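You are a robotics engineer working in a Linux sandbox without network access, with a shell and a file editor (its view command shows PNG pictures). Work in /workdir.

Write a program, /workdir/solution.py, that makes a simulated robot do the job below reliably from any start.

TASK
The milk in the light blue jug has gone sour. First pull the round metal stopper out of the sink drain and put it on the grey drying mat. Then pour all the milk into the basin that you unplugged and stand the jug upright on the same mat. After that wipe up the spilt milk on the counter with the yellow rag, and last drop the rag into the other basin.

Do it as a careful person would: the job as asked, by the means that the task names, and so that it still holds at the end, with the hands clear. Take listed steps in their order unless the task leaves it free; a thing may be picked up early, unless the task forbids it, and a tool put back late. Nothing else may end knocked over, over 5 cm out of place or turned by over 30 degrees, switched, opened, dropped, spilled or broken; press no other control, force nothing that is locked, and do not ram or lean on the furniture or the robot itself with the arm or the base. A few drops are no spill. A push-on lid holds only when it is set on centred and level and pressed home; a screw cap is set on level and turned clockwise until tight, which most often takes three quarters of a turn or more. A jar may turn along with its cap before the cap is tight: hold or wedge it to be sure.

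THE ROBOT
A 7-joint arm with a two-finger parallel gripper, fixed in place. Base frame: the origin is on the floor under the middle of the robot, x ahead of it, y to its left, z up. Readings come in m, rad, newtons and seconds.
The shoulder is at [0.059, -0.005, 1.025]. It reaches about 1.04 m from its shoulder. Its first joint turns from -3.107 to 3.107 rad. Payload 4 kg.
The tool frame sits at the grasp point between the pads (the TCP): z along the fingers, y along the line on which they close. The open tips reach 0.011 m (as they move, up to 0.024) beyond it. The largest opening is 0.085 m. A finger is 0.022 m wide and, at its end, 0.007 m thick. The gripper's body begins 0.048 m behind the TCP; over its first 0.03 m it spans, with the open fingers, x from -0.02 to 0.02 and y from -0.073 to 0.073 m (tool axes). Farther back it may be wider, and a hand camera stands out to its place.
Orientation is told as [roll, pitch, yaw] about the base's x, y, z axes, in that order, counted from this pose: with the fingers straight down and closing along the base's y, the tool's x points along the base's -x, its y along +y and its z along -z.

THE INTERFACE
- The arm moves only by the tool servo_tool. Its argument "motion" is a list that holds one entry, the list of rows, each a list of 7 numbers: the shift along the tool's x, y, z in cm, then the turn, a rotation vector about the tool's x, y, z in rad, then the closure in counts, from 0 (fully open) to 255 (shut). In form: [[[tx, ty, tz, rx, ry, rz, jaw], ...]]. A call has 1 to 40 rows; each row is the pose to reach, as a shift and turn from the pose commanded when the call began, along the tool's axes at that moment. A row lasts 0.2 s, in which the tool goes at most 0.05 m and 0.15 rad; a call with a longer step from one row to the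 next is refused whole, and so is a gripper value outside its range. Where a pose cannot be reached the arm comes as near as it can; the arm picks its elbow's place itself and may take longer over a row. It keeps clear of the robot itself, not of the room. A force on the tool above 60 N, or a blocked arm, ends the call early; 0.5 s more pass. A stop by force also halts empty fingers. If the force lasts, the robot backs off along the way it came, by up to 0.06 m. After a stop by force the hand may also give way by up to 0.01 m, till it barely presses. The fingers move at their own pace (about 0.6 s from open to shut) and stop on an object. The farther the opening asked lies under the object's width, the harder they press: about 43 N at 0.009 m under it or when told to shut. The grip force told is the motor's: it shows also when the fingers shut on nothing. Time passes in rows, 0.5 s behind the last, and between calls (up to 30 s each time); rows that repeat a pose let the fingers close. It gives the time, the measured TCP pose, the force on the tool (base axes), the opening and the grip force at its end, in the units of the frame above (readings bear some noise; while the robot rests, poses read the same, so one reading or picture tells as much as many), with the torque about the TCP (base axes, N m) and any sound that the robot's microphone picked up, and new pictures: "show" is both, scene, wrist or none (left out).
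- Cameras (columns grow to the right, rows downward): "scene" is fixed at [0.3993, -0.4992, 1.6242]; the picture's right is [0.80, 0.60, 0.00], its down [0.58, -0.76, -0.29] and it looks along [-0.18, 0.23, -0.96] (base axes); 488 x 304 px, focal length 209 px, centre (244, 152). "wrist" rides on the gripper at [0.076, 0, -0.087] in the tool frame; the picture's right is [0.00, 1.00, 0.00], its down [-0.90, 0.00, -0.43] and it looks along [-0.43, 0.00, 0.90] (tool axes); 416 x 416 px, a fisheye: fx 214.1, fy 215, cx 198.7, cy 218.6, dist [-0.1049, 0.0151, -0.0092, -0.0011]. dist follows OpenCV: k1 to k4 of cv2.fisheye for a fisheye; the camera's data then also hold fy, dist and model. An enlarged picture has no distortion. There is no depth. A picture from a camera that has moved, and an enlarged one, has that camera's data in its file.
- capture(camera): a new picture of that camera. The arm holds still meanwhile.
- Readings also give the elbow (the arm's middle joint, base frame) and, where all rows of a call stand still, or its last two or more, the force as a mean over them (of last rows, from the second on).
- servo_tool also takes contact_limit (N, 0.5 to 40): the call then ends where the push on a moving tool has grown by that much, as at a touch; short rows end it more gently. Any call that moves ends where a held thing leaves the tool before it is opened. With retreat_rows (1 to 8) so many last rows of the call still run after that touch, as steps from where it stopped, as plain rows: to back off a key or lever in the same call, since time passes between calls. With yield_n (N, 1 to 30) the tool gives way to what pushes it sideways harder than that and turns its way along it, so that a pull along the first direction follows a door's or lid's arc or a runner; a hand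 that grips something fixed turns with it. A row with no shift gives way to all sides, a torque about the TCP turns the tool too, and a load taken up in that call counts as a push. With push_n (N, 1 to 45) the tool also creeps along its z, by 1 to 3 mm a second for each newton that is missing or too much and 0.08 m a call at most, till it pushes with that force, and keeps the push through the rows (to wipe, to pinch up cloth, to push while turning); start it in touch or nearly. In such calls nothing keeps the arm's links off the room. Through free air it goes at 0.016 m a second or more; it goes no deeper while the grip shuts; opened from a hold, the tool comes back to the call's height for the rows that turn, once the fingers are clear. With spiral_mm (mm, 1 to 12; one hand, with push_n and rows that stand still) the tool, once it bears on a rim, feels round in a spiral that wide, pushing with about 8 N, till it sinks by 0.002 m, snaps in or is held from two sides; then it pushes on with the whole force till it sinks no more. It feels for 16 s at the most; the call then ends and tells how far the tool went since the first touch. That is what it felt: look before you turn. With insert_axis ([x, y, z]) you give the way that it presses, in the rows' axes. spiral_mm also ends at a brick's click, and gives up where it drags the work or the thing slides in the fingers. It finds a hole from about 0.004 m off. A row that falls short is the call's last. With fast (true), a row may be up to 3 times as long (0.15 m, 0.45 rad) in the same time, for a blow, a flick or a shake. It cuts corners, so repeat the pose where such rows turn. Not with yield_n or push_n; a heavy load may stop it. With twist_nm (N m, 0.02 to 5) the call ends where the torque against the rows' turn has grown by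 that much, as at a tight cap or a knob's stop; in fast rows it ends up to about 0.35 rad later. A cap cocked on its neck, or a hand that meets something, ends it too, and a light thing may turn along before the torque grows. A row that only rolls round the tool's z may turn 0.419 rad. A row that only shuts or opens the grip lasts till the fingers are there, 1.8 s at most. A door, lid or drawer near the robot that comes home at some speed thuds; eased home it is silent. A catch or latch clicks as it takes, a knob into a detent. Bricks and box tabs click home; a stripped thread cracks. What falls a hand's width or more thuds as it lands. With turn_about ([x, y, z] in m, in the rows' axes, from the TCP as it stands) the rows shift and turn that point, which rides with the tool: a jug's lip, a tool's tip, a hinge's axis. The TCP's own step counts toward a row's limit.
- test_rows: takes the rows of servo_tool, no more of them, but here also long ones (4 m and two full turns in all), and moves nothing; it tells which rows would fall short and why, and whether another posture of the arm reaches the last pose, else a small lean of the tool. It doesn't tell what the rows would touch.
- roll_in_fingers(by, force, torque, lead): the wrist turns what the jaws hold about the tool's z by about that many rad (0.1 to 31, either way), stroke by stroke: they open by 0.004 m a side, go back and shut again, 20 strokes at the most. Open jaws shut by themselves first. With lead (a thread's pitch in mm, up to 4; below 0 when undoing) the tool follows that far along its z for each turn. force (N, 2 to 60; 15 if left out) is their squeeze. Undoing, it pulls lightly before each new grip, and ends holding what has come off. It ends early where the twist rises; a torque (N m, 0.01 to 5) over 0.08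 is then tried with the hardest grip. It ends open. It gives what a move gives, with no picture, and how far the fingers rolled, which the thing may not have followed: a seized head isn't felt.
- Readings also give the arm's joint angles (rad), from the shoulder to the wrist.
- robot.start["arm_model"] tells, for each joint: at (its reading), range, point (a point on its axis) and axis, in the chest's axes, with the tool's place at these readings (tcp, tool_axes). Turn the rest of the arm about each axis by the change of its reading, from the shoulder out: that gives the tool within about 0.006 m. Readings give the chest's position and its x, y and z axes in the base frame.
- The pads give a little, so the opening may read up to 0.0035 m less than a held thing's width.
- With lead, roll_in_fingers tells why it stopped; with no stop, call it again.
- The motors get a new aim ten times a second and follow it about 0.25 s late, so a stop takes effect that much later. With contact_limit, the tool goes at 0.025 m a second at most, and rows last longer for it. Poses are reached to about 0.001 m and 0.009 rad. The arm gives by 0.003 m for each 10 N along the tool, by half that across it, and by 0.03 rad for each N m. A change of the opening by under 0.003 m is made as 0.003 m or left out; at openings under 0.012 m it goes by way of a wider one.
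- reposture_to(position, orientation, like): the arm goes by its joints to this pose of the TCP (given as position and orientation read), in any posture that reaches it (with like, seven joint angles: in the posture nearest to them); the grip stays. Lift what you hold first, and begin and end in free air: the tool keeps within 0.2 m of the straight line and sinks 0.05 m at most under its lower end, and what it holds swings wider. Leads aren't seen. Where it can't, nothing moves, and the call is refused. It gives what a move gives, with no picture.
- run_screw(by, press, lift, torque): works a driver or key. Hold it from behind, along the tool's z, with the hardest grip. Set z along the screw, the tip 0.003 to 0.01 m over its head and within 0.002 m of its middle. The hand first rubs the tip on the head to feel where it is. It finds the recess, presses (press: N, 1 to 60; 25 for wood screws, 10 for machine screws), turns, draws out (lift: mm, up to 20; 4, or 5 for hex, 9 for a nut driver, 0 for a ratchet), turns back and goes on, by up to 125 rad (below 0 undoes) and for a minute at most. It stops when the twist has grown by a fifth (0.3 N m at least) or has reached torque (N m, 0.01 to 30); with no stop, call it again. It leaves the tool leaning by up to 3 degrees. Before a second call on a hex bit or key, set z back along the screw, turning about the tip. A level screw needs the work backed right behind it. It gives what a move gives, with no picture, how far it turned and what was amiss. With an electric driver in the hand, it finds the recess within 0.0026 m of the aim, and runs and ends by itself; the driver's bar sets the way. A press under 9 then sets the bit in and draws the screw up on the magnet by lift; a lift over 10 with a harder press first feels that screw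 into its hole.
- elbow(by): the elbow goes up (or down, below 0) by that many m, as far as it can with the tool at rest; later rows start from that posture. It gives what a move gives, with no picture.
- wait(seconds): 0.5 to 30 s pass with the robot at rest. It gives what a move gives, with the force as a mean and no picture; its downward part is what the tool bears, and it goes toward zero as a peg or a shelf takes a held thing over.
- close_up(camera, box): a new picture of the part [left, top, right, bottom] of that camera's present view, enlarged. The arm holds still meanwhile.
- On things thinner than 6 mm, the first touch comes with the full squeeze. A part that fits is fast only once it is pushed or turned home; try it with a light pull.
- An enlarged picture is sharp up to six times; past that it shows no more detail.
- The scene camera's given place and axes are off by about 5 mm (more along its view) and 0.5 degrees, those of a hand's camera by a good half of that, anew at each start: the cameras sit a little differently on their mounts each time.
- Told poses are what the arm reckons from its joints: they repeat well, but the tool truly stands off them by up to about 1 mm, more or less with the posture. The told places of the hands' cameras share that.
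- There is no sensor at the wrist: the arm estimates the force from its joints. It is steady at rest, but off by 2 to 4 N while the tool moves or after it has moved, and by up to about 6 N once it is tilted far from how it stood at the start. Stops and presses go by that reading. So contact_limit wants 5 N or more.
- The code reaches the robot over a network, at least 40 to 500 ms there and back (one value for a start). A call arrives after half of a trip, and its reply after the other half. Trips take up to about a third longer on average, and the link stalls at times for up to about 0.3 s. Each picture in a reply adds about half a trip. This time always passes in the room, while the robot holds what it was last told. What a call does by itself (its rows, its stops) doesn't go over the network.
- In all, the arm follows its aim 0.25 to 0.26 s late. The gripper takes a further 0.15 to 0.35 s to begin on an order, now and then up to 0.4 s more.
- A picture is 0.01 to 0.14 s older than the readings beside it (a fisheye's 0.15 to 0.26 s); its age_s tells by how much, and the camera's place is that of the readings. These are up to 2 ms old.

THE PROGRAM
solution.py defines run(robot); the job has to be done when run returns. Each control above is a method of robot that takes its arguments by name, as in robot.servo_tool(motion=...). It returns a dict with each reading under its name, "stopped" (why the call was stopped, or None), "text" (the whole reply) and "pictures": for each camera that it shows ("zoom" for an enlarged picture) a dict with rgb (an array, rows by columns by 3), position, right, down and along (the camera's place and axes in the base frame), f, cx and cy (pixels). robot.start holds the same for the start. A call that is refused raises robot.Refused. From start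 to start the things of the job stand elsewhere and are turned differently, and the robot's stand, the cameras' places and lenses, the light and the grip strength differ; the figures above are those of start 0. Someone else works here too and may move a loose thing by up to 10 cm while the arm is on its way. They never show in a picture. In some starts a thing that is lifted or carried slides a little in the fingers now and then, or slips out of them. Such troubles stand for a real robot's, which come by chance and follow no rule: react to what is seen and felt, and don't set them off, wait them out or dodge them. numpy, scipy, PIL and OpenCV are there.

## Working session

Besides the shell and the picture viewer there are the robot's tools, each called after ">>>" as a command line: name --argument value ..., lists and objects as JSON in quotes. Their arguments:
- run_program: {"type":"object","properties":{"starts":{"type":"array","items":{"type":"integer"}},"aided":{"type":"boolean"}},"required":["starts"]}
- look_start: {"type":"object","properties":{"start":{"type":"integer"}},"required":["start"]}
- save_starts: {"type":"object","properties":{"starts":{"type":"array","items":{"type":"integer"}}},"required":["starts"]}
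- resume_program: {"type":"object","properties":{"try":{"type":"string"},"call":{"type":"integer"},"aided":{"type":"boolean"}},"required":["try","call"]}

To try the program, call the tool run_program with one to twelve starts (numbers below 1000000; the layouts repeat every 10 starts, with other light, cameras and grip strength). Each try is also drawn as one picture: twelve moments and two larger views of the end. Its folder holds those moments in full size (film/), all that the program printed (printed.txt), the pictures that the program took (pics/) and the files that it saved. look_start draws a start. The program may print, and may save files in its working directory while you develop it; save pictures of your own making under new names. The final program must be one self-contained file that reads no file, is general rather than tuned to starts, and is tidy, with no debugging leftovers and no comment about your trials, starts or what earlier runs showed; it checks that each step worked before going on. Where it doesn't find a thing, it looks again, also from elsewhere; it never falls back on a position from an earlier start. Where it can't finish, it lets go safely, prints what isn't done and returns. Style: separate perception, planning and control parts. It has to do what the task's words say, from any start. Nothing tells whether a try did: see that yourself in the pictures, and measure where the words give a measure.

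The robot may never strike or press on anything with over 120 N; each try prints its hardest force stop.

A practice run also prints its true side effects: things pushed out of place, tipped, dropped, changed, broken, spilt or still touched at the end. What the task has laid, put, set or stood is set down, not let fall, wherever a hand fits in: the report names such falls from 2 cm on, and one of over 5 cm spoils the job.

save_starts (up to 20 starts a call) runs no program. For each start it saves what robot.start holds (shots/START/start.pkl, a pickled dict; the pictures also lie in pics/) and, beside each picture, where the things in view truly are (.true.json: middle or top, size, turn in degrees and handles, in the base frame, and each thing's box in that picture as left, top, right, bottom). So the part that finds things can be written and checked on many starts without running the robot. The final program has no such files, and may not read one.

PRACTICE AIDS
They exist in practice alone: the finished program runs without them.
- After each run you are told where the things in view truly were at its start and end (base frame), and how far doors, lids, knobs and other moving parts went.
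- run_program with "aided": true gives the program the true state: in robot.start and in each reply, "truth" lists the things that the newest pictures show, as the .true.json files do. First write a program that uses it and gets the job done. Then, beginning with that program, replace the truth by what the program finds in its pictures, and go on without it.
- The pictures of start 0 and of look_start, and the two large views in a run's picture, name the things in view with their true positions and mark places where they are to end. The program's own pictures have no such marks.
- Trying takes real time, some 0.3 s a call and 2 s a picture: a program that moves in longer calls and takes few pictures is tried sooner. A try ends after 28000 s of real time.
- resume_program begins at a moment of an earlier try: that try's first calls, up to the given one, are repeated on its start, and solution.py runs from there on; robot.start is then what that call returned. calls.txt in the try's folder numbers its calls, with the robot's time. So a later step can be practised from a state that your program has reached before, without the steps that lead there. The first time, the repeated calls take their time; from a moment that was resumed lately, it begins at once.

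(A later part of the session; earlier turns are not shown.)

```bash
cd /workdir; cat src/a_head.py src/b_view.py src/c_room.py
```

```text
"""Unplug the sink, pour the sour milk away, wipe the counter and drop the rag in the other basin.

The file has three parts. Perception finds the things in wrist-camera pictures, planning turns
what was found into tool poses, and control moves the arm and checks every step.
Lengths are in metres and angles in radians, in the robot's base frame.
"""
import contextlib
import itertools
import math
from collections import namedtuple
from math import radians

import cv2
import numpy as np
from scipy import ndimage, optimize, spatial
from scipy.spatial.transform import Rotation

UP = np.array([0.0, 0.0, 1.0])
FINGERS_DOWN = np.diag([-1.0, 1.0, -1.0])

# Shapes of the things that are handled.
DRAIN_RADIUS = 0.044
STOPPER_RADIUS = 0.0385
STOPPER_HEIGHT = 0.032
STOPPER_SEAT = 0.019  # how deep it sits in the drain
KNOB_WIDTH = 0.021
JUG_HEIGHT = 0.119
JUG_WALL = ((0.004, 0.040), (0.015, 0.0445), (0.03, 0.046), (0.05, 0.0445), (0.07, 0.0415),
            (0.085, 0.0405), (0.1, 0.0412), (0.11, 0.0423), (JUG_HEIGHT, 0.0436))  # height, radius
JUG_LIP = np.array([-0.058, 0.0, JUG_HEIGHT])  # jug frame: x towards the handle, origin under the axis
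HANDLE_PATH = ((0.046, 0.096), (0.06, 0.096), (0.069, 0.093), (0.073, 0.085), (0.073, 0.042),
               (0.069, 0.031), (0.06, 0.026), (0.05, 0.025))  # x, z
HANDLE_BAR = np.array([0.073, 0.0, 0.059])  # low on the straight part, which leaves room for the jug to slide
HANDLE_WIDTH = 0.011
MAT_THICKNESS = 0.004


class Pose(namedtuple('Pose', 'p R')):
    """A position and a rotation matrix."""

    def __matmul__(self, other):
        return Pose(self.p + self.R @ other.p, self.R @ other.R)

    def inverse(self):
        return Pose(-self.R.T @ self.p, self.R.T)

    def apply(self, points):
        return np.asarray(points, float) @ self.R.T + self.p

    def shifted(self, by):
        return Pose(self.p + by, self.R)

    @property
    def yaw(self):
        return bearing(self.R[:, 0])

    @property
    def tilt(self):
        return math.acos(min(1.0, self.R[2, 2]))


class Setback(Exception):
    """Something did not go as planned."""


def turn(vector):
    return Rotation.from_rotvec(np.asarray(vector, float)).as_matrix()


def turn_vector(matrix):
    return Rotation.from_matrix(matrix).as_rotvec()


def heading(angle):
    return np.array([math.cos(angle), math.sin(angle), 0.0])


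def bearing(vector):
    return math.atan2(vector[1], vector[0])


def wrap(angle):
    return (angle + math.pi) % (2 * math.pi) - math.pi


def at_height(point, z):
    return np.array([point[0], point[1], z])


def apart(a, b):
    """Horizontal distance."""
    return math.hypot(a[0] - b[0], a[1] - b[1])


def upright(point, yaw=0.0):
    return Pose(np.asarray(point, float), turn(UP * yaw))


# --------------------------------------------------------------------------------------------------
# Perception
# --------------------------------------------------------------------------------------------------

class Camera:
    """A fisheye or pinhole camera at a known pose."""

    def __init__(self, picture):
        axes = np.array([picture[k] for k in ('right', 'down', 'along')], float).T
        self.pose = Pose(np.array(picture['position'], float), turn(turn_vector(axes)))
        self.focal = np.array([picture['f'], picture.get('fy', picture['f'])], float)
        self.centre = np.array([picture['cx'], picture['cy']], float) - 0.5
        self.dist = picture['dist'] if picture.get('model') == 'fisheye' else None
        self.shape = picture['rgb'].shape[:2]

    def _distort(self, angle):
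        square = angle * angle
        k = self.dist
        return angle * (1 + square * (k[0] + square * (k[1] + square * (k[2] + square * k[3]))))

    def project(self, points):
        local = (np.asarray(points, float) - self.pose.p) @ self.pose.R
        off = np.hypot(local[..., 0], local[..., 1]) + 1e-9
        angle = np.minimum(np.arctan2(off, local[..., 2]), 1.35)
        radius = np.tan(angle) if self.dist is None else self._distort(angle)
        return self.centre + self.focal * local[..., :2] * (radius / off)[..., None]

    def rays(self, pixels):
        flat = (np.asarray(pixels, float) - self.centre) / self.focal
        radius = np.hypot(flat[..., 0], flat[..., 1]) + 1e-9
        if self.dist is None:
            angle = np.arctan(radius)
        else:
            table = np.linspace(0, 1.35, 300)
            angle = np.interp(radius, self._distort(table), table)
        across = flat * (np.sin(angle) / radius)[..., None]
        return np.concatenate([across, np.cos(angle)[..., None]], -1) @ self.pose.R.T

    def on_plane(self, pixels, z):
        rays = self.rays(pixels)
        return self.pose.p + rays * ((z - self.pose.p[2]) / np.minimum(rays[..., 2:], -0.05))


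def hand_parts(opening):
    """Convex pieces of the gripper, as points in the tool frame."""
    gap, reach = opening / 2, 0.014 * math.sqrt(max(0.0, 1 - opening / 0.086))
    tip, root = (gap + 0.004, 0.007 + reach), (gap + 0.007, -0.027 + reach)
    knee, knuckle, hinge = (gap + 0.02, -0.042 + reach), (0.054 + 0.25 * gap, -0.08), (0.012, -0.07)
    links = ((tip, root, 0.007), (root, knee, 0.01), (knee, knuckle, 0.01), (root, hinge, 0.012),
             ((0.0, -0.09), knuckle, 0.012))
    parts = [np.array([(x, y, z) for x in (-0.022, 0.034) for y in (-0.04, 0.04) for z in (-0.066, -0.08)])]
    for side, (a, b, thick) in itertools.product((-1, 1), links):
        parts.append(np.array([(x, side * (y + dy), z + dz) for y, z in (a, b) for x in (-0.013, 0.014)
                               for dy in (-thick, thick) for dz in (-0.004, 0.004)]))
    return parts


class View(Camera):
    """A wrist picture, with the pixels that show the room rather than the hand or the lens rim."""

    def __init__(self, picture, tool, opening, white=(1.0, 1.0, 1.0)):
        super().__init__(picture)
        self.raw = picture['rgb'].astype(np.float32)
        rows, columns = np.indices(self.shape)
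        off_axis = self.rays(np.dstack([columns, rows])) @ self.pose.R[:, 2]
        usable = (off_axis > math.cos(radians(58))).astype(np.uint8)
        for part in hand_parts(opening):
            hull = cv2.convexHull(self.project(tool.apply(part)).astype(np.int32))
            cv2.fillConvexPoly(usable, hull, 0)
        self.usable = usable.astype(np.float32)
        self.balance(white)

    def balance(self, white):
        self.rgb = self.raw / np.float32(white)

    def sample(self, image, points):
        """Values of an image of this view at a two-dimensional array of room points."""
        pixels = self.project(points).astype(np.float32)
        return cv2.remap(image, pixels[..., 0], pixels[..., 1], cv2.INTER_LINEAR)

    def top_down(self, grid):
        """The picture as it lies on a grid, and the cells that it shows."""
        both = self.sample(np.dstack([self.rgb, self.usable]), grid.points)
        return both[..., :3], both[..., 3] > 0.99


class Grid:
    """Square cells on a level plane."""

    def __init__(self, centre, half, cell, yaw=0.0):
        self.cell = cell
        steps = np.arange(-round(half / cell), round(half / cell) + 1) * cell
        x, y = np.meshgrid(steps, steps, indexing='ij')
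        self.points = upright(centre, yaw).apply(np.dstack([x, y, 0 * x]))

    def best(self, scores):
        return self.points[np.unravel_index(np.argmax(scores), scores.shape)]

    def distances(self, point):
        return np.linalg.norm((self.points - point)[..., :2], axis=-1)

    def distances_to(self, points):
        return spatial.cKDTree(points).query(self.points)[0]


def blur(image, sigma):
    return cv2.GaussianBlur(image.astype(np.float32), (0, 0), sigma)


def disc(radius):
    size = 2 * max(1, round(radius)) + 1
    return cv2.getStructuringElement(cv2.MORPH_ELLIPSE, (size, size))


def morph(mask, operation, radius):
    return cv2.morphologyEx(mask.astype(np.uint8), operation, disc(radius)) > 0


def border(mask, near, far):
    """The band of pixels from near to far outside a mask."""
    distance = cv2.distanceTransform((~mask).astype(np.uint8), cv2.DIST_L2, 3)
    return (distance > near) & (distance <= far)


def blobs(mask, least=1):
    """Connected parts of a mask, the largest first."""
    count, labels, stats, _ = cv2.connectedComponentsWithStats(mask.astype(np.uint8))
    areas = stats[:, cv2.CC_STAT_AREA]
    return [labels == i for i in sorted(range(1, count), key=lambda i: -areas[i]) if areas[i] >= least]


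def pixels_of(mask):
    return np.argwhere(mask)[:, ::-1].astype(float)


def brightness(rgb):
    return rgb.mean(-1) + 4.0


def tint(rgb, sigma=1.0):
    """Logarithms of red over green and of blue over green."""
    log = np.log(blur(rgb, sigma) + 6.0)
    return log[..., 0] - log[..., 1], log[..., 2] - log[..., 1]


def grain(rgb, sigma):
    """Local strength of fine texture."""
    log = np.log(brightness(rgb) + 6.0)
    return blur(np.abs(blur(log, 0.35 * sigma) - blur(log, sigma)), sigma)


def meeting_point(origins, directions):
    """The point nearest to some rays."""
    across = [np.eye(3) - np.outer(d, d) for d in directions]
    return np.linalg.lstsq(sum(across), sum(a @ o for a, o in zip(across, origins)), rcond=None)[0]


def stone_pattern(view, grid):
    rgb, seen = view.top_down(grid)
    log = np.log(brightness(rgb))
    return blur(log, 0.8) - blur(log, 0.01 / grid.cell), seen


def between(a, b, z, cell):
    """A grid at a height under the middle of two views."""
    return Grid(at_height((a.pose.p + b.pose.p) / 2, z), 0.3, cell)


def rough_counter_height(views):
    """The height at which the stone's pattern lines up between neighbouring views."""
    def agreement(z):
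        total = 0.0
        for a, b in zip(views, views[1:]):
            grid = between(a, b, z, 0.005)
            (first, seen_a), (second, seen_b) = stone_pattern(a, grid), stone_pattern(b, grid)
            match = blur(first * second, 5) / np.sqrt(blur(first ** 2, 5) * blur(second ** 2, 5) + 2e-6)
            total += np.sum(np.maximum(match - 0.5, 0)[seen_a & seen_b])
        return total

    top = min(view.pose.p[2] for view in views)
    return float(max(np.arange(top - 0.54, top - 0.24, 0.006), key=agreement))


def stoniest_place(views, counter):
    """The place under that view which has the most patterned stone near it."""
    def amount(view):
        pattern, seen = stone_pattern(view, Grid(at_height(view.pose.p, counter), 0.2, 0.004))
        return np.median(np.abs(pattern[seen]))

    return at_height(max(views, key=amount).pose.p, counter)


def stone_matches(a, b, z, half=12, search=9):
    """Pairs of rays, in the axes of two cameras, that meet the same bit of the stone."""
    grid = between(a, b, z, 0.002)
    (first, seen_a), (second, seen_b) = stone_pattern(a, grid), stone_pattern(b, grid)
    size = half + search
    usable = ndimage.minimum_filter(seen_a, 2 * half + 1) & ndimage.minimum_filter(seen_b, 2 * size + 1)
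    pairs = []
    for i, j in itertools.product(range(size, len(first) - size, 2 * half - 6), repeat=2):
        patch = first[i - half:i + half + 1, j - half:j + half + 1]
        if not usable[i, j] or patch.std() < 0.05:
            continue
        match = cv2.matchTemplate(second[i - size:i + size + 1, j - size:j + size + 1], patch, cv2.TM_CCOEFF_NORMED)
        u, v = np.unravel_index(np.argmax(match), match.shape)
        rival = np.max(match[np.hypot(*(np.indices(match.shape) - [[[u]], [[v]]])) > 4])
        if match[u, v] > max(0.6, rival + 0.2) and 0 < min(u, v) and max(u, v) < 2 * search:
            peak = [0.5 * (m[0] - m[2]) / (m[0] - 2 * m[1] + m[2] - 1e-9)
                    for m in (match[u - 1:u + 2, v], match[u, v - 1:v + 2])]
            shift = grid.cell * np.array([u - search + peak[0], v - search + peak[1], 0])
            point = grid.points[i, j]
            pairs.append(((point - a.pose.p) @ a.pose.R, (point + shift - b.pose.p) @ b.pose.R))
    return pairs


def calibrate(views, counter):
    """How the camera really sits on its mount, and the counter's height, from matches on the stone."""
    matches = [(a, b, np.array(stone_matches(a, b, counter))) for a, b in itertools.combinations(views, 2)
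               if apart(a.pose.p, b.pose.p) < 0.35]
    matches = [match for match in matches if len(match[2]) >= 4]
    spread = np.array([0.004] * 3 + [0.005] * 3 + [0.03])

    def misfit(x):
        def landing(view, rays):
            pose = view.pose @ Pose(x[:3], turn(x[3:6]))
            rays = rays @ pose.R.T
            return pose.p[:2] + rays[:, :2] * (counter + x[6] - pose.p[2]) / rays[:, 2:]

        gaps = [(landing(a, rays[:, 0]) - landing(b, rays[:, 1])).ravel() for a, b, rays in matches]
        return np.concatenate(gaps + [0.001 * x / spread])

    x = 0 * spread
    for scale in (0.004, 0.0008):
        x = optimize.least_squares(misfit, x, loss='cauchy', f_scale=scale, x_scale=spread).x
    return Pose(x[:3], turn(x[3:6])), counter + x[6]


def circle_scores(view, grid, radius):
    """For each cell, how complete the edge of a level circle of this radius round it is."""
    rgb, seen = view.top_down(grid)
    log = blur(np.log(brightness(rgb) + 10), 1.0)
    slope = np.gradient(log, axis=0) + 1j * np.gradient(log, axis=1)
    direction = morph(seen, cv2.MORPH_ERODE, 3) * slope ** 2 / (np.abs(slope) ** 2 + 0.02 ** 2)
    steps = np.arange(-round(radius / grid.cell) - 3, round(radius / grid.cell) + 4)
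    offset = steps[:, None] + 1j * steps[None, :]
    ring = np.exp(-(np.abs(offset) - radius / grid.cell) ** 2 / 1.5)
    kernel = ring / ring.sum() * np.exp(2j * np.angle(offset))
    return sum(cv2.filter2D(np.float32(part(direction)), -1, np.float32(part(kernel)),
                            borderType=cv2.BORDER_CONSTANT) for part in (np.real, np.imag))


Spot = namedtuple('Spot', 'view ray width shine white')
Drain = namedtuple('Drain', 'point roundness shine white')


def dark_spots(view):
    """Round dark spots in plain bright surroundings, with their angular width and the colour round them."""
    grey = blur(brightness(view.raw), 0.8)
    ground = cv2.morphologyEx(grey, cv2.MORPH_CLOSE, disc(24))
    dark = ndimage.binary_fill_holes(morph(grey < 0.55 * ground, cv2.MORPH_CLOSE, 1))
    spots = []
    for blob in blobs(morph(dark, cv2.MORPH_OPEN, 4), 100):
        if blob.sum() > 2000 or view.usable[blob].min() < 1:
            continue
        ring = border(blob, 6, 11) & (view.usable > 0)
        pixels = pixels_of(blob)
        short, long = 4 * np.sqrt(np.linalg.eigvalsh(np.cov(pixels.T)))
        if ring.sum() < 100 or short < 0.5 * long or blob.sum() < 0.9 * math.pi * short * long / 4:
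            continue
        colour = np.median(view.raw[ring], 0) + 1
        level = np.median(grey[ring])
        if np.percentile(grey[ring], 20) > 0.6 * level and colour.min() > 0.5 * colour.max() and level > 50:
            rays = view.rays(pixels)
            ray = rays.mean(0) / np.linalg.norm(rays.mean(0))
            width = 4 * math.sqrt(np.linalg.eigvalsh(np.cov(rays.T))[-1])
            spots.append(Spot(view, ray, width, np.percentile(grey[blob], 60) / level, colour / colour[1]))
    return spots


def find_drains(views, counter):
    """The two roundest dark spots of a drain's size that several views place below the counter."""
    spots = [spot for view in views for spot in dark_spots(view)]

    def shows(spot, point):
        sight = point - spot.view.pose.p
        return np.linalg.norm(np.cross(sight, spot.ray)) < 0.02 and 0.065 < spot.width * np.linalg.norm(sight) < 0.135

    def meeting(group):
        return meeting_point([spot.view.pose.p for spot in group], [spot.ray for spot in group])

    found = []
    for pair in itertools.combinations(spots, 2):
        point = meeting(pair)
        group = [spot for spot in spots if shows(spot, point)]
        if 0.09 < counter - point[2] < 0.28 and len({id(spot.view) for spot in group}) > 1:
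            grid = Grid(meeting(group), DRAIN_RADIUS + 0.016, 0.002)
            scores = [circle_scores(spot.view, grid, DRAIN_RADIUS).max() for spot in group]
            found.append(Drain(meeting(group), sum(sorted(scores)[-2:]) / 2,
                               np.median([spot.shine for spot in group]),
                               np.median([spot.white for spot in group], 0)))
    drains = []
    for drain in sorted(found, key=lambda drain: -drain.roundness):
        if drain.roundness > 0.6 and all(apart(drain.point, other.point) > 0.25 for other in drains):
            drains.append(drain)
    return drains[:2]


def find_stopper(view, guess, search, least=0.55, apart_from=None):
    """The stopper's middle near a guess, as a round edge with a round knob over it, if it scores enough."""
    half = search + STOPPER_RADIUS + 0.005
    grid = Grid(guess, half, 0.001)
    rim = circle_scores(view, Grid(guess - UP * STOPPER_HEIGHT / 4, half, 0.001), STOPPER_RADIUS)
    knob = circle_scores(view, Grid(guess + UP * STOPPER_HEIGHT / 2, half, 0.001), KNOB_WIDTH / 2)
    near_rim, near_knob = ndimage.maximum_filter(rim, 5), ndimage.maximum_filter(knob, 7)
    score = (2 * near_rim + near_knob) / 3 * (near_knob > 0.27)
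    if apart_from is not None:
        score *= grid.distances(view.on_plane(view.project(apart_from), guess[2])) > 0.03
    if score.max() < least:
        return None
    return grid.best(np.where(score > 0.95 * score.max(), rim + knob, -1))


def find_stopper_anywhere(view, near, drain, top):
    """The stopper up at a top level, on the basin's floor, or in the drain, whose strainer looks rather like it."""
    for z in (top, drain[2] + STOPPER_SEAT):
        found = find_stopper(view, at_height(near, z), 0.2, apart_from=drain)
        if found is not None:
            return found
    return find_stopper(view, drain, 0.02, least=0.69)
```

```bash
cd /workdir; cat src/d_things.py src/e_jug.py src/g_arm.py
```

```text
def surface_votes(views, grid, test):
    """For each cell, how many views show it and how many of these pass a test on (rgb, stone)."""
    shown, passed = np.zeros((2, *grid.points.shape[:2]), int)
    for view in views:
        rgb, seen = view.top_down(grid)
        sight = grid.points - view.pose.p
        seen &= np.hypot(sight[..., 0], sight[..., 1]) < -1.4 * sight[..., 2]
        red, blue = tint(rgb, 0.006 / grid.cell)
        stone = seen & (grain(rgb, 0.008 / grid.cell) > 0.03) & (blue < red - 0.2)
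        if stone.sum() > 100:
            shown += seen
            passed += test(rgb, stone) & seen
    return shown, passed


def mat_coloured(rgb, sigma):
    red, blue = tint(rgb, sigma)
    return (red + blue > 0.07) & (red - blue < 0.42) & (red > -0.03)


def find_mat(views, grid):
    """The cells of a grid where bare mat shows: a smooth, dull, purplish grey area in the stone."""
    def is_mat(rgb, stone):
        light = blur(brightness(rgb), 0.005 / grid.cell) / np.median(brightness(rgb)[stone])
        smooth = grain(rgb, 0.008 / grid.cell) < 0.03
        return smooth & mat_coloured(rgb, 0.005 / grid.cell) & (0.55 < light) & (light < 2.6)

    shown, passed = surface_votes(views, grid, is_mat)
    mask = (passed >= min(2, len(views))) & (passed >= 0.4 * shown)
    mask = morph(morph(mask, cv2.MORPH_CLOSE, 0.008 / grid.cell), cv2.MORPH_OPEN, 0.025 / grid.cell)
    found = blobs(mask, 0.02 / grid.cell ** 2)
    return morph(found[0], cv2.MORPH_DILATE, 0.008 / grid.cell) if found else None


def shows_mat_round(view, point):
    """Whether a view shows mostly mat round the stopper at a point."""
    grid = Grid(point, STOPPER_RADIUS + 0.025, 0.002)
    rgb, seen = view.top_down(grid)
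    ring = seen & (np.abs(grid.distances(point) - STOPPER_RADIUS - 0.016) < 0.003)
    return ring.any() and mat_coloured(rgb, 1.5)[ring].mean() > 0.5


def white_patches(views, grid, least):
    """Masks of the patches that are much whiter than the stone in most views, the largest first."""
    def is_white(rgb, stone):
        red, blue = tint(rgb, 0.002 / grid.cell)
        light = blur(brightness(rgb), 0.002 / grid.cell) / np.median(brightness(rgb)[stone])
        return morph((light > 1.7) & (red - blue < 0.22) & (blue - red < 0.4), cv2.MORPH_OPEN, 0.004 / grid.cell)

    shown, passed = surface_votes(views, grid, is_white)
    return blobs((passed >= 2) & (passed >= 0.55 * shown), least / grid.cell ** 2)


def find_spill(views, grid):
    """Points of the largest compact white patch that has bare stone all round it, or None."""
    shown, stony = surface_votes(views, grid, lambda rgb, stone: stone)
    for patch in white_patches(views, grid, 10e-4):
        around = border(patch, 0.015 / grid.cell, 0.04 / grid.cell)
        short, long = np.sqrt(np.linalg.eigvalsh(np.cov(pixels_of(patch).T)))
        if stony[around].sum() > 0.8 * shown[around].sum() and long < 3 * short:
            return grid.points[patch]
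    return None


def milk_left(views, spill):
    """Points of the white patches on or next to a spill that two views agree on, as glints do not."""
    grid = Grid(spill.mean(0), 0.15, 0.002)
    near = grid.distances_to(spill) < 0.025
    return [grid.points[patch & near] for patch in white_patches(views, grid, 1e-4) if near[patch].mean() > 0.5]


def yellow_mask(view):
    """One in strongly yellow patches, else zero; wood and tiles are redder or paler."""
    red, blue = tint(view.rgb)
    yellow = (blue < -0.55) & (red < -0.3 * blue) & (red > -0.05) & (brightness(view.rgb) > 45) & (view.usable > 0)
    patches = blobs(morph(morph(yellow, cv2.MORPH_CLOSE, 1), cv2.MORPH_OPEN, 2), 120)
    return sum((patch for patch in patches if np.median(blue[patch]) < -0.68), np.zeros(view.shape, np.float32))


def darkening(before, after, spill):
    """How much more the place of a spill darkened than the stone round it, between two views from one place."""
    grid = Grid(spill.mean(0), 0.16, 0.002)
    distance, clear, logs = grid.distances_to(spill), True, []
    for view in (before, after):
        rgb, seen = view.top_down(grid)
        rag = view.sample(yellow_mask(view), grid.points) > 0
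        clear = clear & seen & ~morph(rag, cv2.MORPH_DILATE, 0.015 / grid.cell)
        logs.append(np.log(blur(rgb[..., 2], 1.0) + 6.0))
    change = blur((logs[0] - logs[1]) * clear, 3.0) / np.maximum(blur(clear, 3.0), 0.1)
    inside, around = change[clear & (distance < 0.01)], change[clear & (abs(distance - 0.05) < 0.02)]
    return np.percentile(inside, 80) - np.percentile(around, 70) if inside.size and around.size else 0.0


def find_rag(views, counter):
    """Points on top of the rag, from yellow patches that agree between views on a level near the counter."""
    masks = [yellow_mask(view) for view in views]
    best, best_score = None, 0
    middle = np.mean([view.pose.p for view in views], 0)
    for z in counter + np.arange(-0.19, 0.05, 0.01):
        grid = Grid(at_height(middle, z), 0.9, 0.008)
        shown = yellow = 0
        for view, mask in zip(views, masks):
            steep = grid.distances(view.pose.p) * (counter - z) < 0.11 * (view.pose.p[2] - z)  # sees into a basin
            shown = shown + steep * view.sample(view.usable, grid.points)
            yellow = yellow + steep * view.sample(mask, grid.points)
        for blob in blobs((yellow > 1.5) & (yellow > 0.55 * shown), 0.002 / grid.cell ** 2)[:1]:
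            halo = morph(blob, cv2.MORPH_DILATE, 6)
            score = np.sum(yellow[blob] ** 2) / np.sum((yellow * shown)[halo])
            if score > best_score:
                best, best_score = grid.points[blob], score
    return best


def shows_rag(view, point):
    """Whether a view shows the rag at a point."""
    return view.sample(yellow_mask(view), Grid(point, 0.012, 0.003).points).mean() > 0.7


def jug_mesh():
    """Corner points (faces x 4 x 3) of the jug's wall, spout, mouth and handle in the jug frame."""
    def faces(net):
        return np.stack([net[:-1, :-1], net[:-1, 1:], net[1:, 1:], net[1:, :-1]], 2).reshape(-1, 4, 3)

    angles = np.linspace(-math.pi, math.pi, 61)
    heights, radii = np.array(JUG_WALL).T[..., None]
    spout = np.clip(1 - (math.pi - np.abs(angles)) / radians(38), 0, 1) ** 1.4
    radii = radii + (-JUG_LIP[0] - radii[-1]) * spout * np.clip((heights - 0.07) / (JUG_HEIGHT - 0.07), 0, 1) ** 2
    wall = np.dstack([radii * np.cos(angles), radii * np.sin(angles), heights + 0 * angles])
    wall = np.concatenate([wall, wall[-1:] * UP])
    path = np.array([(x, 0.0, z) for x, z in HANDLE_PATH])
    outward = np.cross(np.gradient(path, axis=0), [0, 1, 0])
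    outward /= np.linalg.norm(outward, axis=1, keepdims=True)
    around = np.linspace(0, 2 * math.pi, 11)[:, None]
    tube = path[:, None] + HANDLE_WIDTH / 2 * (outward[:, None] * np.cos(around) + np.sin(around) * [0, 1, 0])
    return np.concatenate([faces(wall), faces(tube)])


JUG_MESH = jug_mesh()
JugFit = namedtuple('JugFit', 'pose quality')


def blueness(view):
    rgb = blur(view.rgb, 1.0)
    return (rgb[..., 2] - rgb[..., 0]) / (rgb[..., 2] + rgb[..., 0] + 40)


def jug_candidates(views, centre, half, counter, count=3):
    """Places on the counter over which the views show a light blue ring of the jug's size."""
    grid = Grid(at_height(centre, counter + JUG_HEIGHT), half, 0.004)
    steps = np.arange(-18, 19) * grid.cell
    distance = np.hypot(*np.meshgrid(steps, steps))
    rim, outside = np.float32(abs(distance - 0.04) < 0.004), np.float32(abs(distance - 0.06) < 0.008)
    total, weight = np.zeros((2, *grid.points.shape[:2]))
    for view in views:
        blue = blueness(view)
        light_blue = view.sample(np.clip(blue - 0.03, 0, 0.2) * (blue < 0.33) * view.usable, grid.points)
        seen = view.sample(view.usable, grid.points)
        share, around = (cv2.filter2D(seen, -1, k / k.sum()) for k in (rim, outside))
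        total += cv2.filter2D(light_blue, -1, rim / rim.sum())
        total -= cv2.filter2D(light_blue, -1, outside / outside.sum()) * share / np.maximum(around, 0.3)
        weight += share
    score = total / (weight + 0.5)
    places = []
    while len(places) < count and score.max() > 0.008:
        places.append(at_height(grid.best(score), counter))
        score[grid.distances(places[-1]) < 0.06] = 0
    return places


def jug_outline(view, pose):
    """The jug's visible outline at a pose: pixels, outward normals and the jug points behind them."""
    corners = view.project(pose.apply(JUG_MESH))
    mask = np.zeros((2 * view.shape[0], 2 * view.shape[1]), np.uint8)
    for face in np.round((2 * corners + 0.5) * 8).astype(np.int32):
        cv2.fillConvexPoly(mask, face, 1, cv2.LINE_8, 3)
    soft = blur(cv2.resize(np.float32(mask), view.shape[::-1], interpolation=cv2.INTER_AREA), 1.2)
    edge = (soft > 0.5) & ~morph(soft > 0.5, cv2.MORPH_ERODE, 1) & morph(view.usable, cv2.MORPH_ERODE, 2)
    edge[:3] = edge[-3:] = edge[:, :3] = edge[:, -3:] = False
    slope = np.dstack(np.gradient(soft)[::-1])[edge]
    steepness = np.maximum(np.linalg.norm(slope, axis=1, keepdims=True), 0.05)
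    normals = -slope / steepness
    pixels = pixels_of(edge) + normals * ((soft[edge][:, None] - 0.5) / steepness - 0.25)
    nearest = spatial.cKDTree(corners.reshape(-1, 2)).query(pixels)[1]
    return pixels, normals, JUG_MESH.reshape(-1, 3)[nearest]


def blue_edges(blue, pixels, normals, reach, width):
    """Along each normal: the offset of the strongest step from blue to not blue, and its height."""
    offsets = np.arange(-reach - 3 * width, reach + 3 * width + 0.01, 0.5)
    line = np.float32(pixels[:, None] + normals[:, None] * offsets[:, None])
    profile = cv2.remap(blue, line[..., 0], line[..., 1], cv2.INTER_LINEAR, borderMode=cv2.BORDER_REPLICATE)
    step = -5 * width * ndimage.gaussian_filter1d(profile, 2 * width, axis=1, order=1)
    inside = ndimage.shift(ndimage.gaussian_filter1d(profile, width, axis=1), (0, 3 * width), order=0, mode='nearest')
    step *= np.clip((inside + 0.08) / 0.12, 0, 1)
    best = np.argmax(step * np.exp(-0.5 * (offsets / reach) ** 2) * (np.abs(offsets) <= reach), axis=1)
    return offsets[best], step[np.arange(len(best)), best]


def refine_jug(view, pose, reaches, may_tilt=False):
    """Fit the jug's outline to the blue edges, searching within each reach in turn."""
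    blue = blueness(view)
    middle = UP * JUG_HEIGHT * 0.7

    def changed(start, x):
        rotation = turn(np.r_[x[4:], x[3]] if may_tilt else UP * x[3]) @ start.R
        return Pose(start.apply(middle) + x[:3] - rotation @ middle, rotation)

    quality = 0.0
    for reach in reaches:
        scale = view.focal[0] / np.linalg.norm(pose.apply(middle) - view.pose.p)
        pixels, normals, points = jug_outline(view, pose)
        if len(pixels) < 0.12 * scale:
            return JugFit(pose, 0.0)
        offsets, steps = blue_edges(blue, pixels, normals, max(2.0, reach * scale), max(1.0, 0.0006 * scale))
        weights = np.clip(steps / 0.12, 0, 1) * (steps > 0.03)
        before = view.project(pose.apply(points))
        spread = np.array([0.01, 0.01, 0.004, 0.2, 0.1, 0.1][:6 if may_tilt else 4])

        def misfit(x):
            moved = view.project(changed(pose, x).apply(points)) - before
            return (np.sum(moved * normals, 1) - offsets) / scale

        x = optimize.least_squares(lambda x: np.r_[weights * misfit(x), 0.001 * x / spread], 0 * spread,
                                   loss='cauchy', f_scale=0.15 * reach + 0.0002, x_scale=spread, max_nfev=15).x
        quality = float(np.mean((np.abs(misfit(x)) < 0.0012) & (steps > 0.04)))
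        pose = changed(pose, x)
    return JugFit(pose, quality)


def fit_standing_jug(view, place):
    """The pose of a jug that stands near a place, with its handle in any direction."""
    blue = blur(blueness(view), 1.0)
    rim = refine_jug(view, upright(place, bearing(view.pose.p - place)), (0.012, 0.006)).pose
    marks = np.array([(x, 0, 0.098) for x in (0.056, 0.061, 0.066, 0.071)] + [(0.073, 0, 0.08), (0.073, 0, 0.06)]
                     + [(x, 0, JUG_HEIGHT) for x in (-0.049, -0.051, -0.053)] * 2)
    yaws = np.radians(np.arange(0, 360, 3))
    points = np.array([upright(rim.p, yaw).apply(marks) for yaw in yaws])
    seen = view.sample(view.usable, points)
    score = np.sum(view.sample(np.clip(blue, -0.1, 0.1), points) * seen, 1)
    score = ndimage.gaussian_filter1d(score, 1, mode='wrap') - ndimage.gaussian_filter1d(score, 7, mode='wrap')
    peaks = np.flatnonzero(score == ndimage.maximum_filter1d(score, 15, mode='wrap'))

    def best_fit(poses):
        return max((refine_jug(view, pose, (0.006, 0.004, 0.003)) for pose in poses), key=lambda fit: fit.quality)

    jug = best_fit(upright(rim.p, yaws[i]) for i in sorted(peaks, key=lambda i: -score[i])[:3]).pose
    return best_fit(upright(jug.p, jug.yaw + flip) for flip in np.radians([0, 165, 180, 195]))  # handle or spout


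def fit_held_jug(view, jug, tool):
    """The pose of the jug in the fingers, near an expected one; it can swing about the handle and between the pads."""
    def fit(round_bar, between_pads):
        swing = turn(between_pads * tool.R[:, 1]) @ turn(round_bar * jug.R[:, 2])
        start = Pose(bar + swing @ (jug.p - bar), swing @ jug.R)
        return refine_jug(view, start, (0.012, 0.008, 0.006, 0.004, 0.003), may_tilt=True)

    bar = jug.apply(HANDLE_BAR)
    plain = fit(0, 0)
    if plain.quality > 0.6:
        return plain
    swings = itertools.product(np.radians([-16, 0, 16]), repeat=2)
    return max((fit(*swing) for swing in swings), key=lambda swung: swung.quality)


def holds_milk(view, jug):
    """Seen from above, milk is about as bright as the jug's inner rim; the bare bottom is much darker."""
    def level(radii, height):
        rings = [[radius * heading(angle) + UP * height for angle in np.arange(0, 6.28, 0.15)] for radius in radii]
        return np.median(brightness(view.sample(view.rgb, jug.apply(rings))))

    return level((0.006, 0.012, 0.018, 0.024), 0.02) > 0.4 * level((0.04,), 0.112)


# --------------------------------------------------------------------------------------------------
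# Control
# --------------------------------------------------------------------------------------------------

OPEN, ROUND_KNOB, ROUND_WALL, ROUND_HANDLE, SHUT = 0, 110, 150, 180, 255  # closures of the fingers
BRISK, STEADY, GENTLE = (0.04, 0.12), (0.02, 0.06), (0.005, 0.03)  # longest step and turn of a row


class Arm:
    """Moves the tool and the fingers, and keeps the latest readings."""

    def __init__(self, robot, plan):
        self.robot, self.plan = robot, plan
        self.jaw = OPEN
        self.trail = []  # the poses gone through since the fingers last opened or shut
        self.read(robot.start)

    def read(self, reply):
        axes = Rotation.from_euler('xyz', reply['orientation']).as_matrix() @ FINGERS_DOWN
        self.pose = Pose(np.array(reply['position'], float), axes)
        self.joints, self.width = np.array(reply['joint angles']), reply['width']
        return reply

    @property
    def holding(self):
        return self.jaw == SHUT and self.width > 0.0015

    def follow(self, poses, pace, **options):
        """Go through the poses; returns why the arm did not get to the last one, or None."""
        while poses:
            poses = [self.plan.within_reach(pose) for pose in subdivide(self.pose, poses, *pace)]
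            poses = subdivide(self.pose, poses, 0.045, 0.14)
            batch, poses = poses[:40], poses[40:]
            steps = [self.pose.inverse() @ pose for pose in batch]
            rows = [np.r_[100 * step.p, turn_vector(step.R)].tolist() + [self.jaw] for step in steps]
            self.trail += batch
            stopped = self.read(self.robot.servo_tool(motion=[rows], **options))['stopped']
            distance, angle = gap(self.pose, batch[-1])
            if stopped or distance > 0.02 or angle > 0.12:
                return stopped or 'the arm fell short of a pose'
        return None

    def move(self, poses, pace=BRISK, **options):
        trouble = self.follow(poses, pace, **options)
        if trouble:
            raise Setback(trouble)

    def feel(self, pose, force=8):
        """Go slowly to a pose; returns whether something was touched on the way."""
        return self.follow([pose], GENTLE, contact_limit=force) is not None

    def rise(self, by, pace=BRISK):
        self.move([self.pose.shifted(by * UP)], pace)

    def grip(self, jaw, rows=1, **options):
        self.jaw = jaw
        self.read(self.robot.servo_tool(motion=[[[0, 0, 0, 0, 0, 0, jaw]] * rows], **options))
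        self.trail = [self.pose]

    def wait(self, seconds):
        self.read(self.robot.wait(seconds=seconds))

    def picture(self):
        """A wrist picture, taken once the hand has come to rest."""
        self.wait(0.5)
        return self.robot.capture(camera='wrist')['pictures']['wrist']

    def reposture(self, pose, joints):
        angles = Rotation.from_matrix(pose.R @ FINGERS_DOWN.T).as_euler('xyz')
        self.read(self.robot.reposture_to(position=pose.p.tolist(), orientation=angles.tolist(), like=joints.tolist()))
```

```bash
cd /workdir; cat dev/trace.py dev/faults.py dev/x7.py dev/x9.py dev/mont.py dev/k5.py; ls runs | tail -40
```

```text
# ---- development trace ----
import pickle as _pk, builtins as _bi, time as _time
_log = open('log.txt', 'w')
np.set_printoptions(precision=4, suppress=True, linewidth=220)
def _p(*a): _bi.print(*a, file=_log, flush=True)
def print(*a): _p('>>>', *a); _bi.print(*a)
_state = dict(n=0, truth=None, last=None)
_read = Arm.read
def _rd(self, reply):
    _state['last'] = reply
    return _read(self, reply)
Arm.read = _rd
def _picture(self):
    self.wait(0.5)
    d = self.robot.capture(camera='wrist'); _state['truth'] = d.get('truth')
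    return d['pictures']['wrist']
Arm.picture = _picture
def _tr(name):
    for t in _state['truth'] or []:
        if t['name'] == name: return t
def _look(self):
    pic = self.arm.picture()
    view = View(pic, self.arm.pose, self.arm.width, self.white); view.pose = view.pose @ self.mount
    _state['n'] += 1
    _pk.dump(dict(pic=pic, p=self.arm.pose.p, R=self.arm.pose.R, w=self.arm.width, white=self.white, mount=tuple(self.mount), truth=_state['truth'], stage=list(_stack)), open('v%03d.pkl' % _state['n'], 'wb'))
    _p('   look', _state['n'])
    return view
Job.look = _look
_stack = []
def _wrapm(cls, name, post=None):
    f = getattr(cls, name)
    def g(self, *a, **k):
        _stack.append(name); _p('#', name, 't', _state['last']['clock'])
        try: r = f(self, *a, **k)
        finally: _stack.pop()
        if post: post(self, r, *a)
        return r
    setattr(cls, name, g)
def _ft(self, r):
    _p('  mount', self.mount.p, turn_vector(self.mount.R), 'counter %.4f' % self.plan.counter, 'white', self.white, 'drains', self.drain, self.other_drain, 'inward %.1f' % np.degrees(self.plan.inward), 'spot', self.stopper_spot())
_wrapm(Job, 'find_things', _ft)
_wrapm(Job, 'note_loose_things', lambda s, r, v: _p('  jugs', s.jug_places, 'rag', s.rag))
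_wrapm(Job, 'stopper_is_on_mat', lambda s, r: _p('  stopper', r, s.stopper, 'true', (_tr('sink stopper') or {}).get('centre')))
for _n in 'take_stopper put_stopper_on_mat turn_jug take_jug pour put_jug_on_mat take_rag wipe_up drop_rag get_clear locate_spill'.split(): _wrapm(Job, _n)
_wrapm(Job, 'locate_jug', lambda s, r: _p('  full', r[1]))
_wrapm(Job, 'rag_is_in_basin', lambda s, r: _p('  rag', r, s.rag))
def _wrapf(name, post):
    f = globals()[name]
    def g(*a, **k):
        r = f(*a, **k); post(r, *a, **k); return r
    globals()[name] = g
def _jug(r, view, pose, reaches=None, may_tilt=False):
    if reaches is not None and reaches[0] not in (0.008,) and not may_tilt: return
    t = _tr('milk jug'); extra = ''
    if t:
        y = radians(t['yaw']); p = np.array(t['centre']) - 0.011 * heading(y); p[2] = t['foot_top_z'][0]
        extra = 'err %s yaw %.1f truetilt %s' % (np.round(upright(np.zeros(3), y).inverse().apply(r.pose.p - p) * 1000, 1), np.degrees(wrap(r.pose.yaw - y)), t['tilt'])
    _p('  jugfit', r.pose.p, 'yaw %.1f tilt %.1f q %.2f' % (np.degrees(r.pose.yaw), np.degrees(r.pose.tilt), r.quality), extra)
_wrapf('refine_jug', _jug); _wrapf('fit_standing_jug', _jug)
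_wrapf('find_drains', lambda r, *a: _p('  drains', [(d.point, round(d.roundness,2), round(d.shine,2)) for d in r]))
_wrapf('find_stopper', lambda r, *a, **k: _p('  find_stopper', r))
_wrapf('find_rag', lambda r, *a: _p('  find_rag', None if r is None else (r.mean(0), len(r)), 'true', (_tr('yellow rag') or {}).get('centre')))
_wrapf('find_spill', lambda r, v, g: _p('  find_spill', None if r is None else (r.mean(0).round(3), round(len(r) * g.cell ** 2 * 1e4, 1))))
_wrapf('milk_left', lambda r, *a: _p('  milk_left', [(x.mean(0).round(3), len(x)) for x in r]))
_wrapf('darkening', lambda r, *a: _p('  darkening %.3f' % r))
_follow = Arm.follow
def _fl(self, poses, pace, **k):
    r = _follow(self, poses, pace, **k); d = _state['last']
    _p('    mv', k or '', d['position'], 'F', d['force'], 'w', d['width'], 'q', np.round(self.joints, 2).tolist(), (r or '')[:70])
    return r
Arm.follow = _fl
_grip = Arm.grip
def _gr(self, jaw, *a, **k):
    _grip(self, jaw, *a, **k); d = _state['last']; _p('    grip', jaw, k or '', d['position'], 'F', d['force'], 'w', d['width'], 'g', d['grasp_force'], d['stopped'] or '')
Arm.grip = _gr
_rp = Arm.reposture
def _rpo(self, pose, joints):
    q = self.joints; _rp(self, pose, joints); _p('    REPOSTURE', q.round(2), '->', self.joints.round(2))
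Arm.reposture = _rpo


# ---- development faults ----
_KEYS = {0: (0.38, -0.493), 2: (0.451, -0.493), 3: (0.717, 0.02), 4: (0.451, -0.423), 5: (0.617, 0.22), 6: (0.38, -0.423), 7: (0.617, -0.08), 1: (0.617, 0.12), 9: (0.567, -0.13)}
def _fault(name):
    f = _state.get('faults', [])
    for x in f:
        if x[0] == name:
            f.remove(x); _p('!!! FAULT', x); return x[1] if len(x) > 1 else True
def _drop(arm, jaw=0):
    keep = arm.jaw
    arm.read(arm.robot.servo_tool(motion=[[[0, 0, 0, 0, 0, 0, jaw]] * 4]))
    arm.wait(1.0)
    arm.read(arm.robot.servo_tool(motion=[[[0, 0, 0, 0, 0, 0, keep]]]))
    _p('   dropped at', arm.pose.p, 'width', arm.width)
_init = Job.__init__
def _in(self, robot):
    _init(self, robot)
    c = [t['centre'] for t in robot.start['truth'] if t['name'] == 'washing-up sink'][0]
    k = min(_KEYS, key=lambda k: apart(_KEYS[k], c))
    _state['faults'] = list(_TABLE.get(k, [])); _p('layout', k, 'faults', _state['faults'])
Job.__init__ = _in
_carry = Job.carry_rag
def _cr(self, goal):
    share = _fault('rag_to_spill' if _stack[-1] == 'wipe_up' else 'rag_to_basin')
    if share:
        way = self.plan.rag_way(self.arm.pose.p, goal.p, self.stopper_spot())
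        self.arm.move(way[:max(1, int(share * len(way)))]); _drop(self.arm); self.rag = at_height(way[min(len(way) - 1, int(share * len(way)) + 3)].p, self.plan.counter)
        raise Setback('injected: the held thing left the tool')
    _carry(self, goal)
Job.carry_rag = _cr
_wiping = Planner.wiping
_move = Arm.move
def _mv(self, poses, pace=BRISK, **k):
    if 'push_n' in k and _fault('rag_wiping'):
        _move(self, poses[:3], pace, **k); self.rise(0.06); _drop(self); raise Setback('injected: the held thing left the tool')
    _move(self, poses, pace, **k)
Arm.move = _mv
_check = Job.check_grip
def _cg(self, grip):
    if _stack[-1] == 'take_jug' and _fault('jug_lift'):
        _drop(self.arm, ROUND_HANDLE)
    if _stack[-1] == 'take_jug' and _fault('jug_lift_out'):
        self.arm.grip(ROUND_HANDLE); self.arm.wait(1); raise Setback('injected: the held thing left the tool')
    if _stack[-1] == 'pour' and _fault('jug_basin'): raise Setback('injected: the jug has swung')
    if _stack[-1] == 'put_jug_on_mat' and _fault('jug_mat'): raise Setback('injected: the jug has swung')
    return _check(self, grip)
Job.check_grip = _cg
_locate = Job.locate_jug
def _lj(self):
    a = _fault('jug_mem')
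    if a: self.jug_places = [p + 0.1 * heading(a) for p in self.jug_places]
    jug, full = _locate(self)
    a = _fault('jug_moved')
    if a:
        jug = jug.shifted(a[1] * heading(self.plan.inward + a[0])); self.jug_places = [jug.p]
    return jug, full
Job.locate_jug = _lj
_takerag = Job.take_rag
def _tr2(self):
    a = _fault('rag_mem')
    if a: self.rag = self.rag + 0.1 * heading(self.plan.inward + a)
    _takerag(self)
Job.take_rag = _tr2
_put = Job.put_stopper_on_mat
def _ps(self):
    h = _fault('stopper_basin')
    if h:
        self.stopper = self.stopper_spot()
        self.arm.move([self.arm.pose.shifted(h[0] * UP + h[1] * heading(self.plan.inward + 1.57))]); _drop(self.arm, ROUND_KNOB); raise Setback('injected: the held thing left the tool')
    _put(self)
Job.put_stopper_on_mat = _ps


np.set_printoptions(precision=1, suppress=True, linewidth=220)
def true_jug(robot):
    for t in robot.capture(camera='wrist').get('truth') or []:
        if t['name'] == 'milk jug': return t
def standing(t):
    y = radians(t['yaw']); p = np.array(t['centre']) - 0.011 * heading(y); p[2] = 0.915
    return upright(p, y)
def variant(az, pitch, z, deep):
    return placing(hand_axes(radians(az), radians(pitch)), deep * UP, np.array([0.073, 0, z]))
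def run(robot):
    plan = Planner(robot.start); arm = Arm(robot, plan); arm.jaw = SHUT
    plan.counter, plan.inward = 0.915, radians(-45)
    jug = arm.pose @ HANDLE_GRIP.inverse(); jug = upright(jug.p, jug.yaw)
    az, pitch, z, deep, lean = SPEC
    if SPEC[:4] != (95, 30, 0.059, 0.007):
        arm.move([jug @ variant(az, pitch, z, deep)], GENTLE)
    grip = jug.inverse() @ arm.pose
    out = [str(SPEC)]
    def state():
        t = true_jug(robot); e = arm.pose @ grip.inverse()
        if not t: out.append('-'); return
        d = e.inverse().apply(np.array(t['handles'][0])) - [0.073, 0, 0.064]
        c = e.inverse().apply(np.array(t['centre'])) - [0.011, 0, 0.06]; d = np.r_[d, c]
        out.append('%s y%d t%d w%.1f' % (np.round(d * 1000).astype(int), round(np.degrees(wrap(radians(t['yaw']) - e.yaw))), t['tilt'], arm.width * 1000))
    state()
    way = plan.jug_to_basin(arm.pose @ grip.inverse(), np.array([0.451, -0.493, 0.742]), np.array([0.644, -0.06, 0.935]))
    leaning = placing(turn([radians(lean), 0, 0]), HANDLE_BAR, HANDLE_BAR)
    rows = subdivide(arm.pose, [j @ leaning @ grip for j in way], *STEADY)
    for i in range(0, len(rows), 3):
        stop = arm.follow(rows[i:i + 3], (0.021, 0.07)); state()
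        if stop: out.append(stop); break
    print(' | '.join(out))
SPEC = (95, 30, 0.059, 0.007, 12)


np.set_printoptions(precision=1, suppress=True, linewidth=220)
def true_jug(robot):
    for t in robot.capture(camera='wrist').get('truth') or []:
        if t['name'] == 'milk jug': return t
def standing(t):
    y = radians(t['yaw']); p = np.array(t['centre']) - 0.011 * heading(y); p[2] = 0.915
    return upright(p, y)
def variant(az, pitch, z, deep):
    return placing(hand_axes(radians(az), radians(pitch)), deep * UP, np.array([0.073, 0, z]))
def cycle(robot, job, spec, origin):
    global HANDLE_GRIP
    arm, plan = job.arm, job.plan
    az, pitch, z, deep, lean = spec
    HANDLE_GRIP = variant(az, pitch, z, deep)
    jug = standing(true_jug(robot))
    for _ in range(4):
        if plan.handle_is_handy(jug): break
        job.turn_jug(jug); job.look_down(jug.p + 0.1 * UP, 0.21); jug = standing(true_jug(robot))
    grip = job.take_jug(jug)
    jug = (arm.pose @ grip.inverse()).shifted(-0.015 * UP)
    out, last = [], [None]
    def state():
        t = true_jug(robot); e = arm.pose @ grip.inverse()
        d = e.inverse().apply(np.array(t['handles'][0])) - [0.073, 0, 0.064]
        v = np.r_[d[1:] * 1000, np.degrees(wrap(radians(t['yaw']) - e.yaw)), t['tilt']]
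        if last[0] is None: last[0] = v; last.append(v * [1, 1, 0, 0]); return
        if np.abs(v - last[0]).max() > 4: out.append('%d,%d,y%d,t%d' % tuple(np.round(v - last[1]))); last[0] = v
        else: out.append('.')
        return v[2] < -20
    state()
    leaning = placing(turn([radians(lean), 0, 0]), HANDLE_BAR, HANDLE_BAR)
    up = upright(at_height(jug.p, 0.915 + 0.045), jug.yaw)
    away = upright(at_height(origin + 0.09 * heading(radians(-70)), up.p[2]), radians(-160))
    back = upright(at_height(origin, up.p[2]), radians(-146))
    for pose in (up, away, back, away, back, away, back):
        arm.move([pose @ leaning @ grip], STEADY)
        if state(): break
    print(spec[:2] + spec[4:], ' '.join(out))
    down = upright(origin, back.yaw)
    arm.move([back @ leaning @ grip, down.shifted(0.02 * UP) @ grip], STEADY)
    arm.feel(down @ grip, 8); arm.grip(ROUND_HANDLE)
    over, before, at = plan.handle_approach(down)
    arm.move([at], GENTLE); arm.move([before, over], STEADY)
def run(robot):
    job = Job(robot); job.arm.jaw = ROUND_HANDLE
    job.plan.counter, job.plan.inward = 0.915, radians(-45)
    job.recheck_jug = lambda jug: standing(true_jug(robot))
    job.check_grip = lambda grip: grip
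    origin = standing(true_jug(robot)).p
    job.arm.rise(0.08)
    for spec in SPECS:
        try: cycle(robot, job, spec, origin)
        except Setback as e:
            print('setback', e); job.get_clear(); job.look_down(origin + 0.1 * UP, 0.21)
        except Exception as e:
            print('ERR', repr(e)); return
SPECS = [(95, 30, 0.059, 0.007, 14), (95, 18, 0.059, 0.007, 14), (95, 30, 0.059, 0.007, 0)] * 10
import sys,cv2,numpy as np,pickle
def load(f):
    if f.endswith('.pkl'): return pickle.load(open(f,'rb'))['pic']['rgb'][:,:,::-1].copy()
    return cv2.imread(f)
def mont(files,out,cols=3,h=560):
    ims=[]
    for f in files:
        im=load(f) if isinstance(f,str) else f
        s=h/im.shape[0]; im=cv2.resize(im,None,fx=s,fy=s,interpolation=cv2.INTER_CUBIC if s>1 else cv2.INTER_AREA)
        if isinstance(f,str): cv2.putText(im,'/'.join(f.split('/')[1:])[-34:],(4,16),0,0.5,(0,0,255),1)
        ims.append(im[:h])
    rows=[np.hstack(ims[i:i+cols]) for i in range(0,len(ims),cols)]
    W=max(r.shape[1] for r in rows)
    cv2.imwrite(out,np.vstack([np.pad(r,((0,0),(0,W-r.shape[1]),(0,0))) for r in rows]))
if __name__=='__main__':
    mont(sys.argv[4:],sys.argv[1],int(sys.argv[2]),int(sys.argv[3]))
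import sys,pickle,glob,json,importlib.util,numpy as np
from math import radians
def load(f):
    sp=importlib.util.spec_from_file_location('m',f); m=importlib.util.module_from_spec(sp); sp.loader.exec_module(m); return m
L={0:((.502,.153),(.38,-.493),-45,(.538,-.084),(.625,-.191)),1:((.239,.554),(.617,.12),0,(.478,.458),(.623,.436)),2:((.549,.107),(.451,-.493),-45,(.644,-.06),(.736,-.165)),
3:((.312,.562),(.717,.02),0,(.536,.424),(.682,.416)),4:((.52,.197),(.451,-.422),-45,(.631,-.126),(.72,-.23)),5:((.224,.686),(.617,.22),0,(.54,.552),(.685,.546)),
6:((.405,.192),(.38,-.422),-45,(.533,-.094),(.623,-.212)),7:((.225,.475),(.617,-.08),0,(.438,.341),(.572,.323)),8:((.276,.624),(.617,.12),0,(.449,.501),(.595,.491)),9:((.215,.422),(.567,-.13),0,(.439,.275),(.579,.265))}
start=pickle.load(open(sorted(glob.glob('shots/*/start.pkl'))[0],'rb'))
for name in ('solution.py',):
    m=load(name); print(name)
    lean=getattr(m,'leaning',lambda j:j)
    for k,(jp,dr,inw,st,sp) in L.items():
        plan=m.Planner(start); plan.counter=.915; plan.inward=radians(inw); G=m.HANDLE_GRIP
        place=np.r_[jp,.915]; drain=np.r_[dr,.745]; yaw=plan.handiest_yaw(place); jug=m.upright(place,yaw)
        def mg(poses):
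            rows=m.subdivide(poses[0],poses,.03,.1); j=None; least=9; w=9; far=0
            for r in rows:
                j,room=plan.kinematics.solve([r],j); least=min(least,room[0]); wr=r.p-.31*r.R[:,2]
                w=min(w,m.apart(wr,plan.shoulder)); far=max(far,np.linalg.norm(wr-plan.shoulder))
            return '%.2f/%.2f-%.2f'%(least,w,far)
        way=plan.jug_to_basin(jug.shifted([0,0,.015]),drain,np.r_[st,.935]); jm=plan.jug_on_mat(np.r_[sp,.919],G)
        print(k,'yaw %.0f'%np.degrees(m.wrap(yaw-plan.azimuth(place))),'take',mg(plan.handle_approach(jug)),'carry',mg([j@G for j in way]),'pour',mg([plan.pouring(drain,t)@G for t in range(0,116,5)]),
          'tomat',mg([plan.pouring(drain,0)@G,lean(jm.shifted([0,0,.055]))@G,lean(jm.shifted([0,0,.02]))@G,jm@G]),'off',mg(plan.handle_approach(jm)[::-1]))
023_start52
023_start53
023_start54
023_start55
023_start56
023_start57
023_start58
023_start59
024_start60
024_start61
024_start62
024_start63
024_start64
024_start65
024_start66
024_start67
024_start68
024_start69
025_start155533
025_start271834
025_start333905
025_start420646
025_start48271
025_start518977
025_start687128
025_start7310
025_start90212
025_start940359
026_start90212
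027_start90212
028_start90212
029_start90212
030_start90212
031_start90212
032_start90212
033_start90212
034_start90212
035_start90212
036_start90212
037_start90212
```

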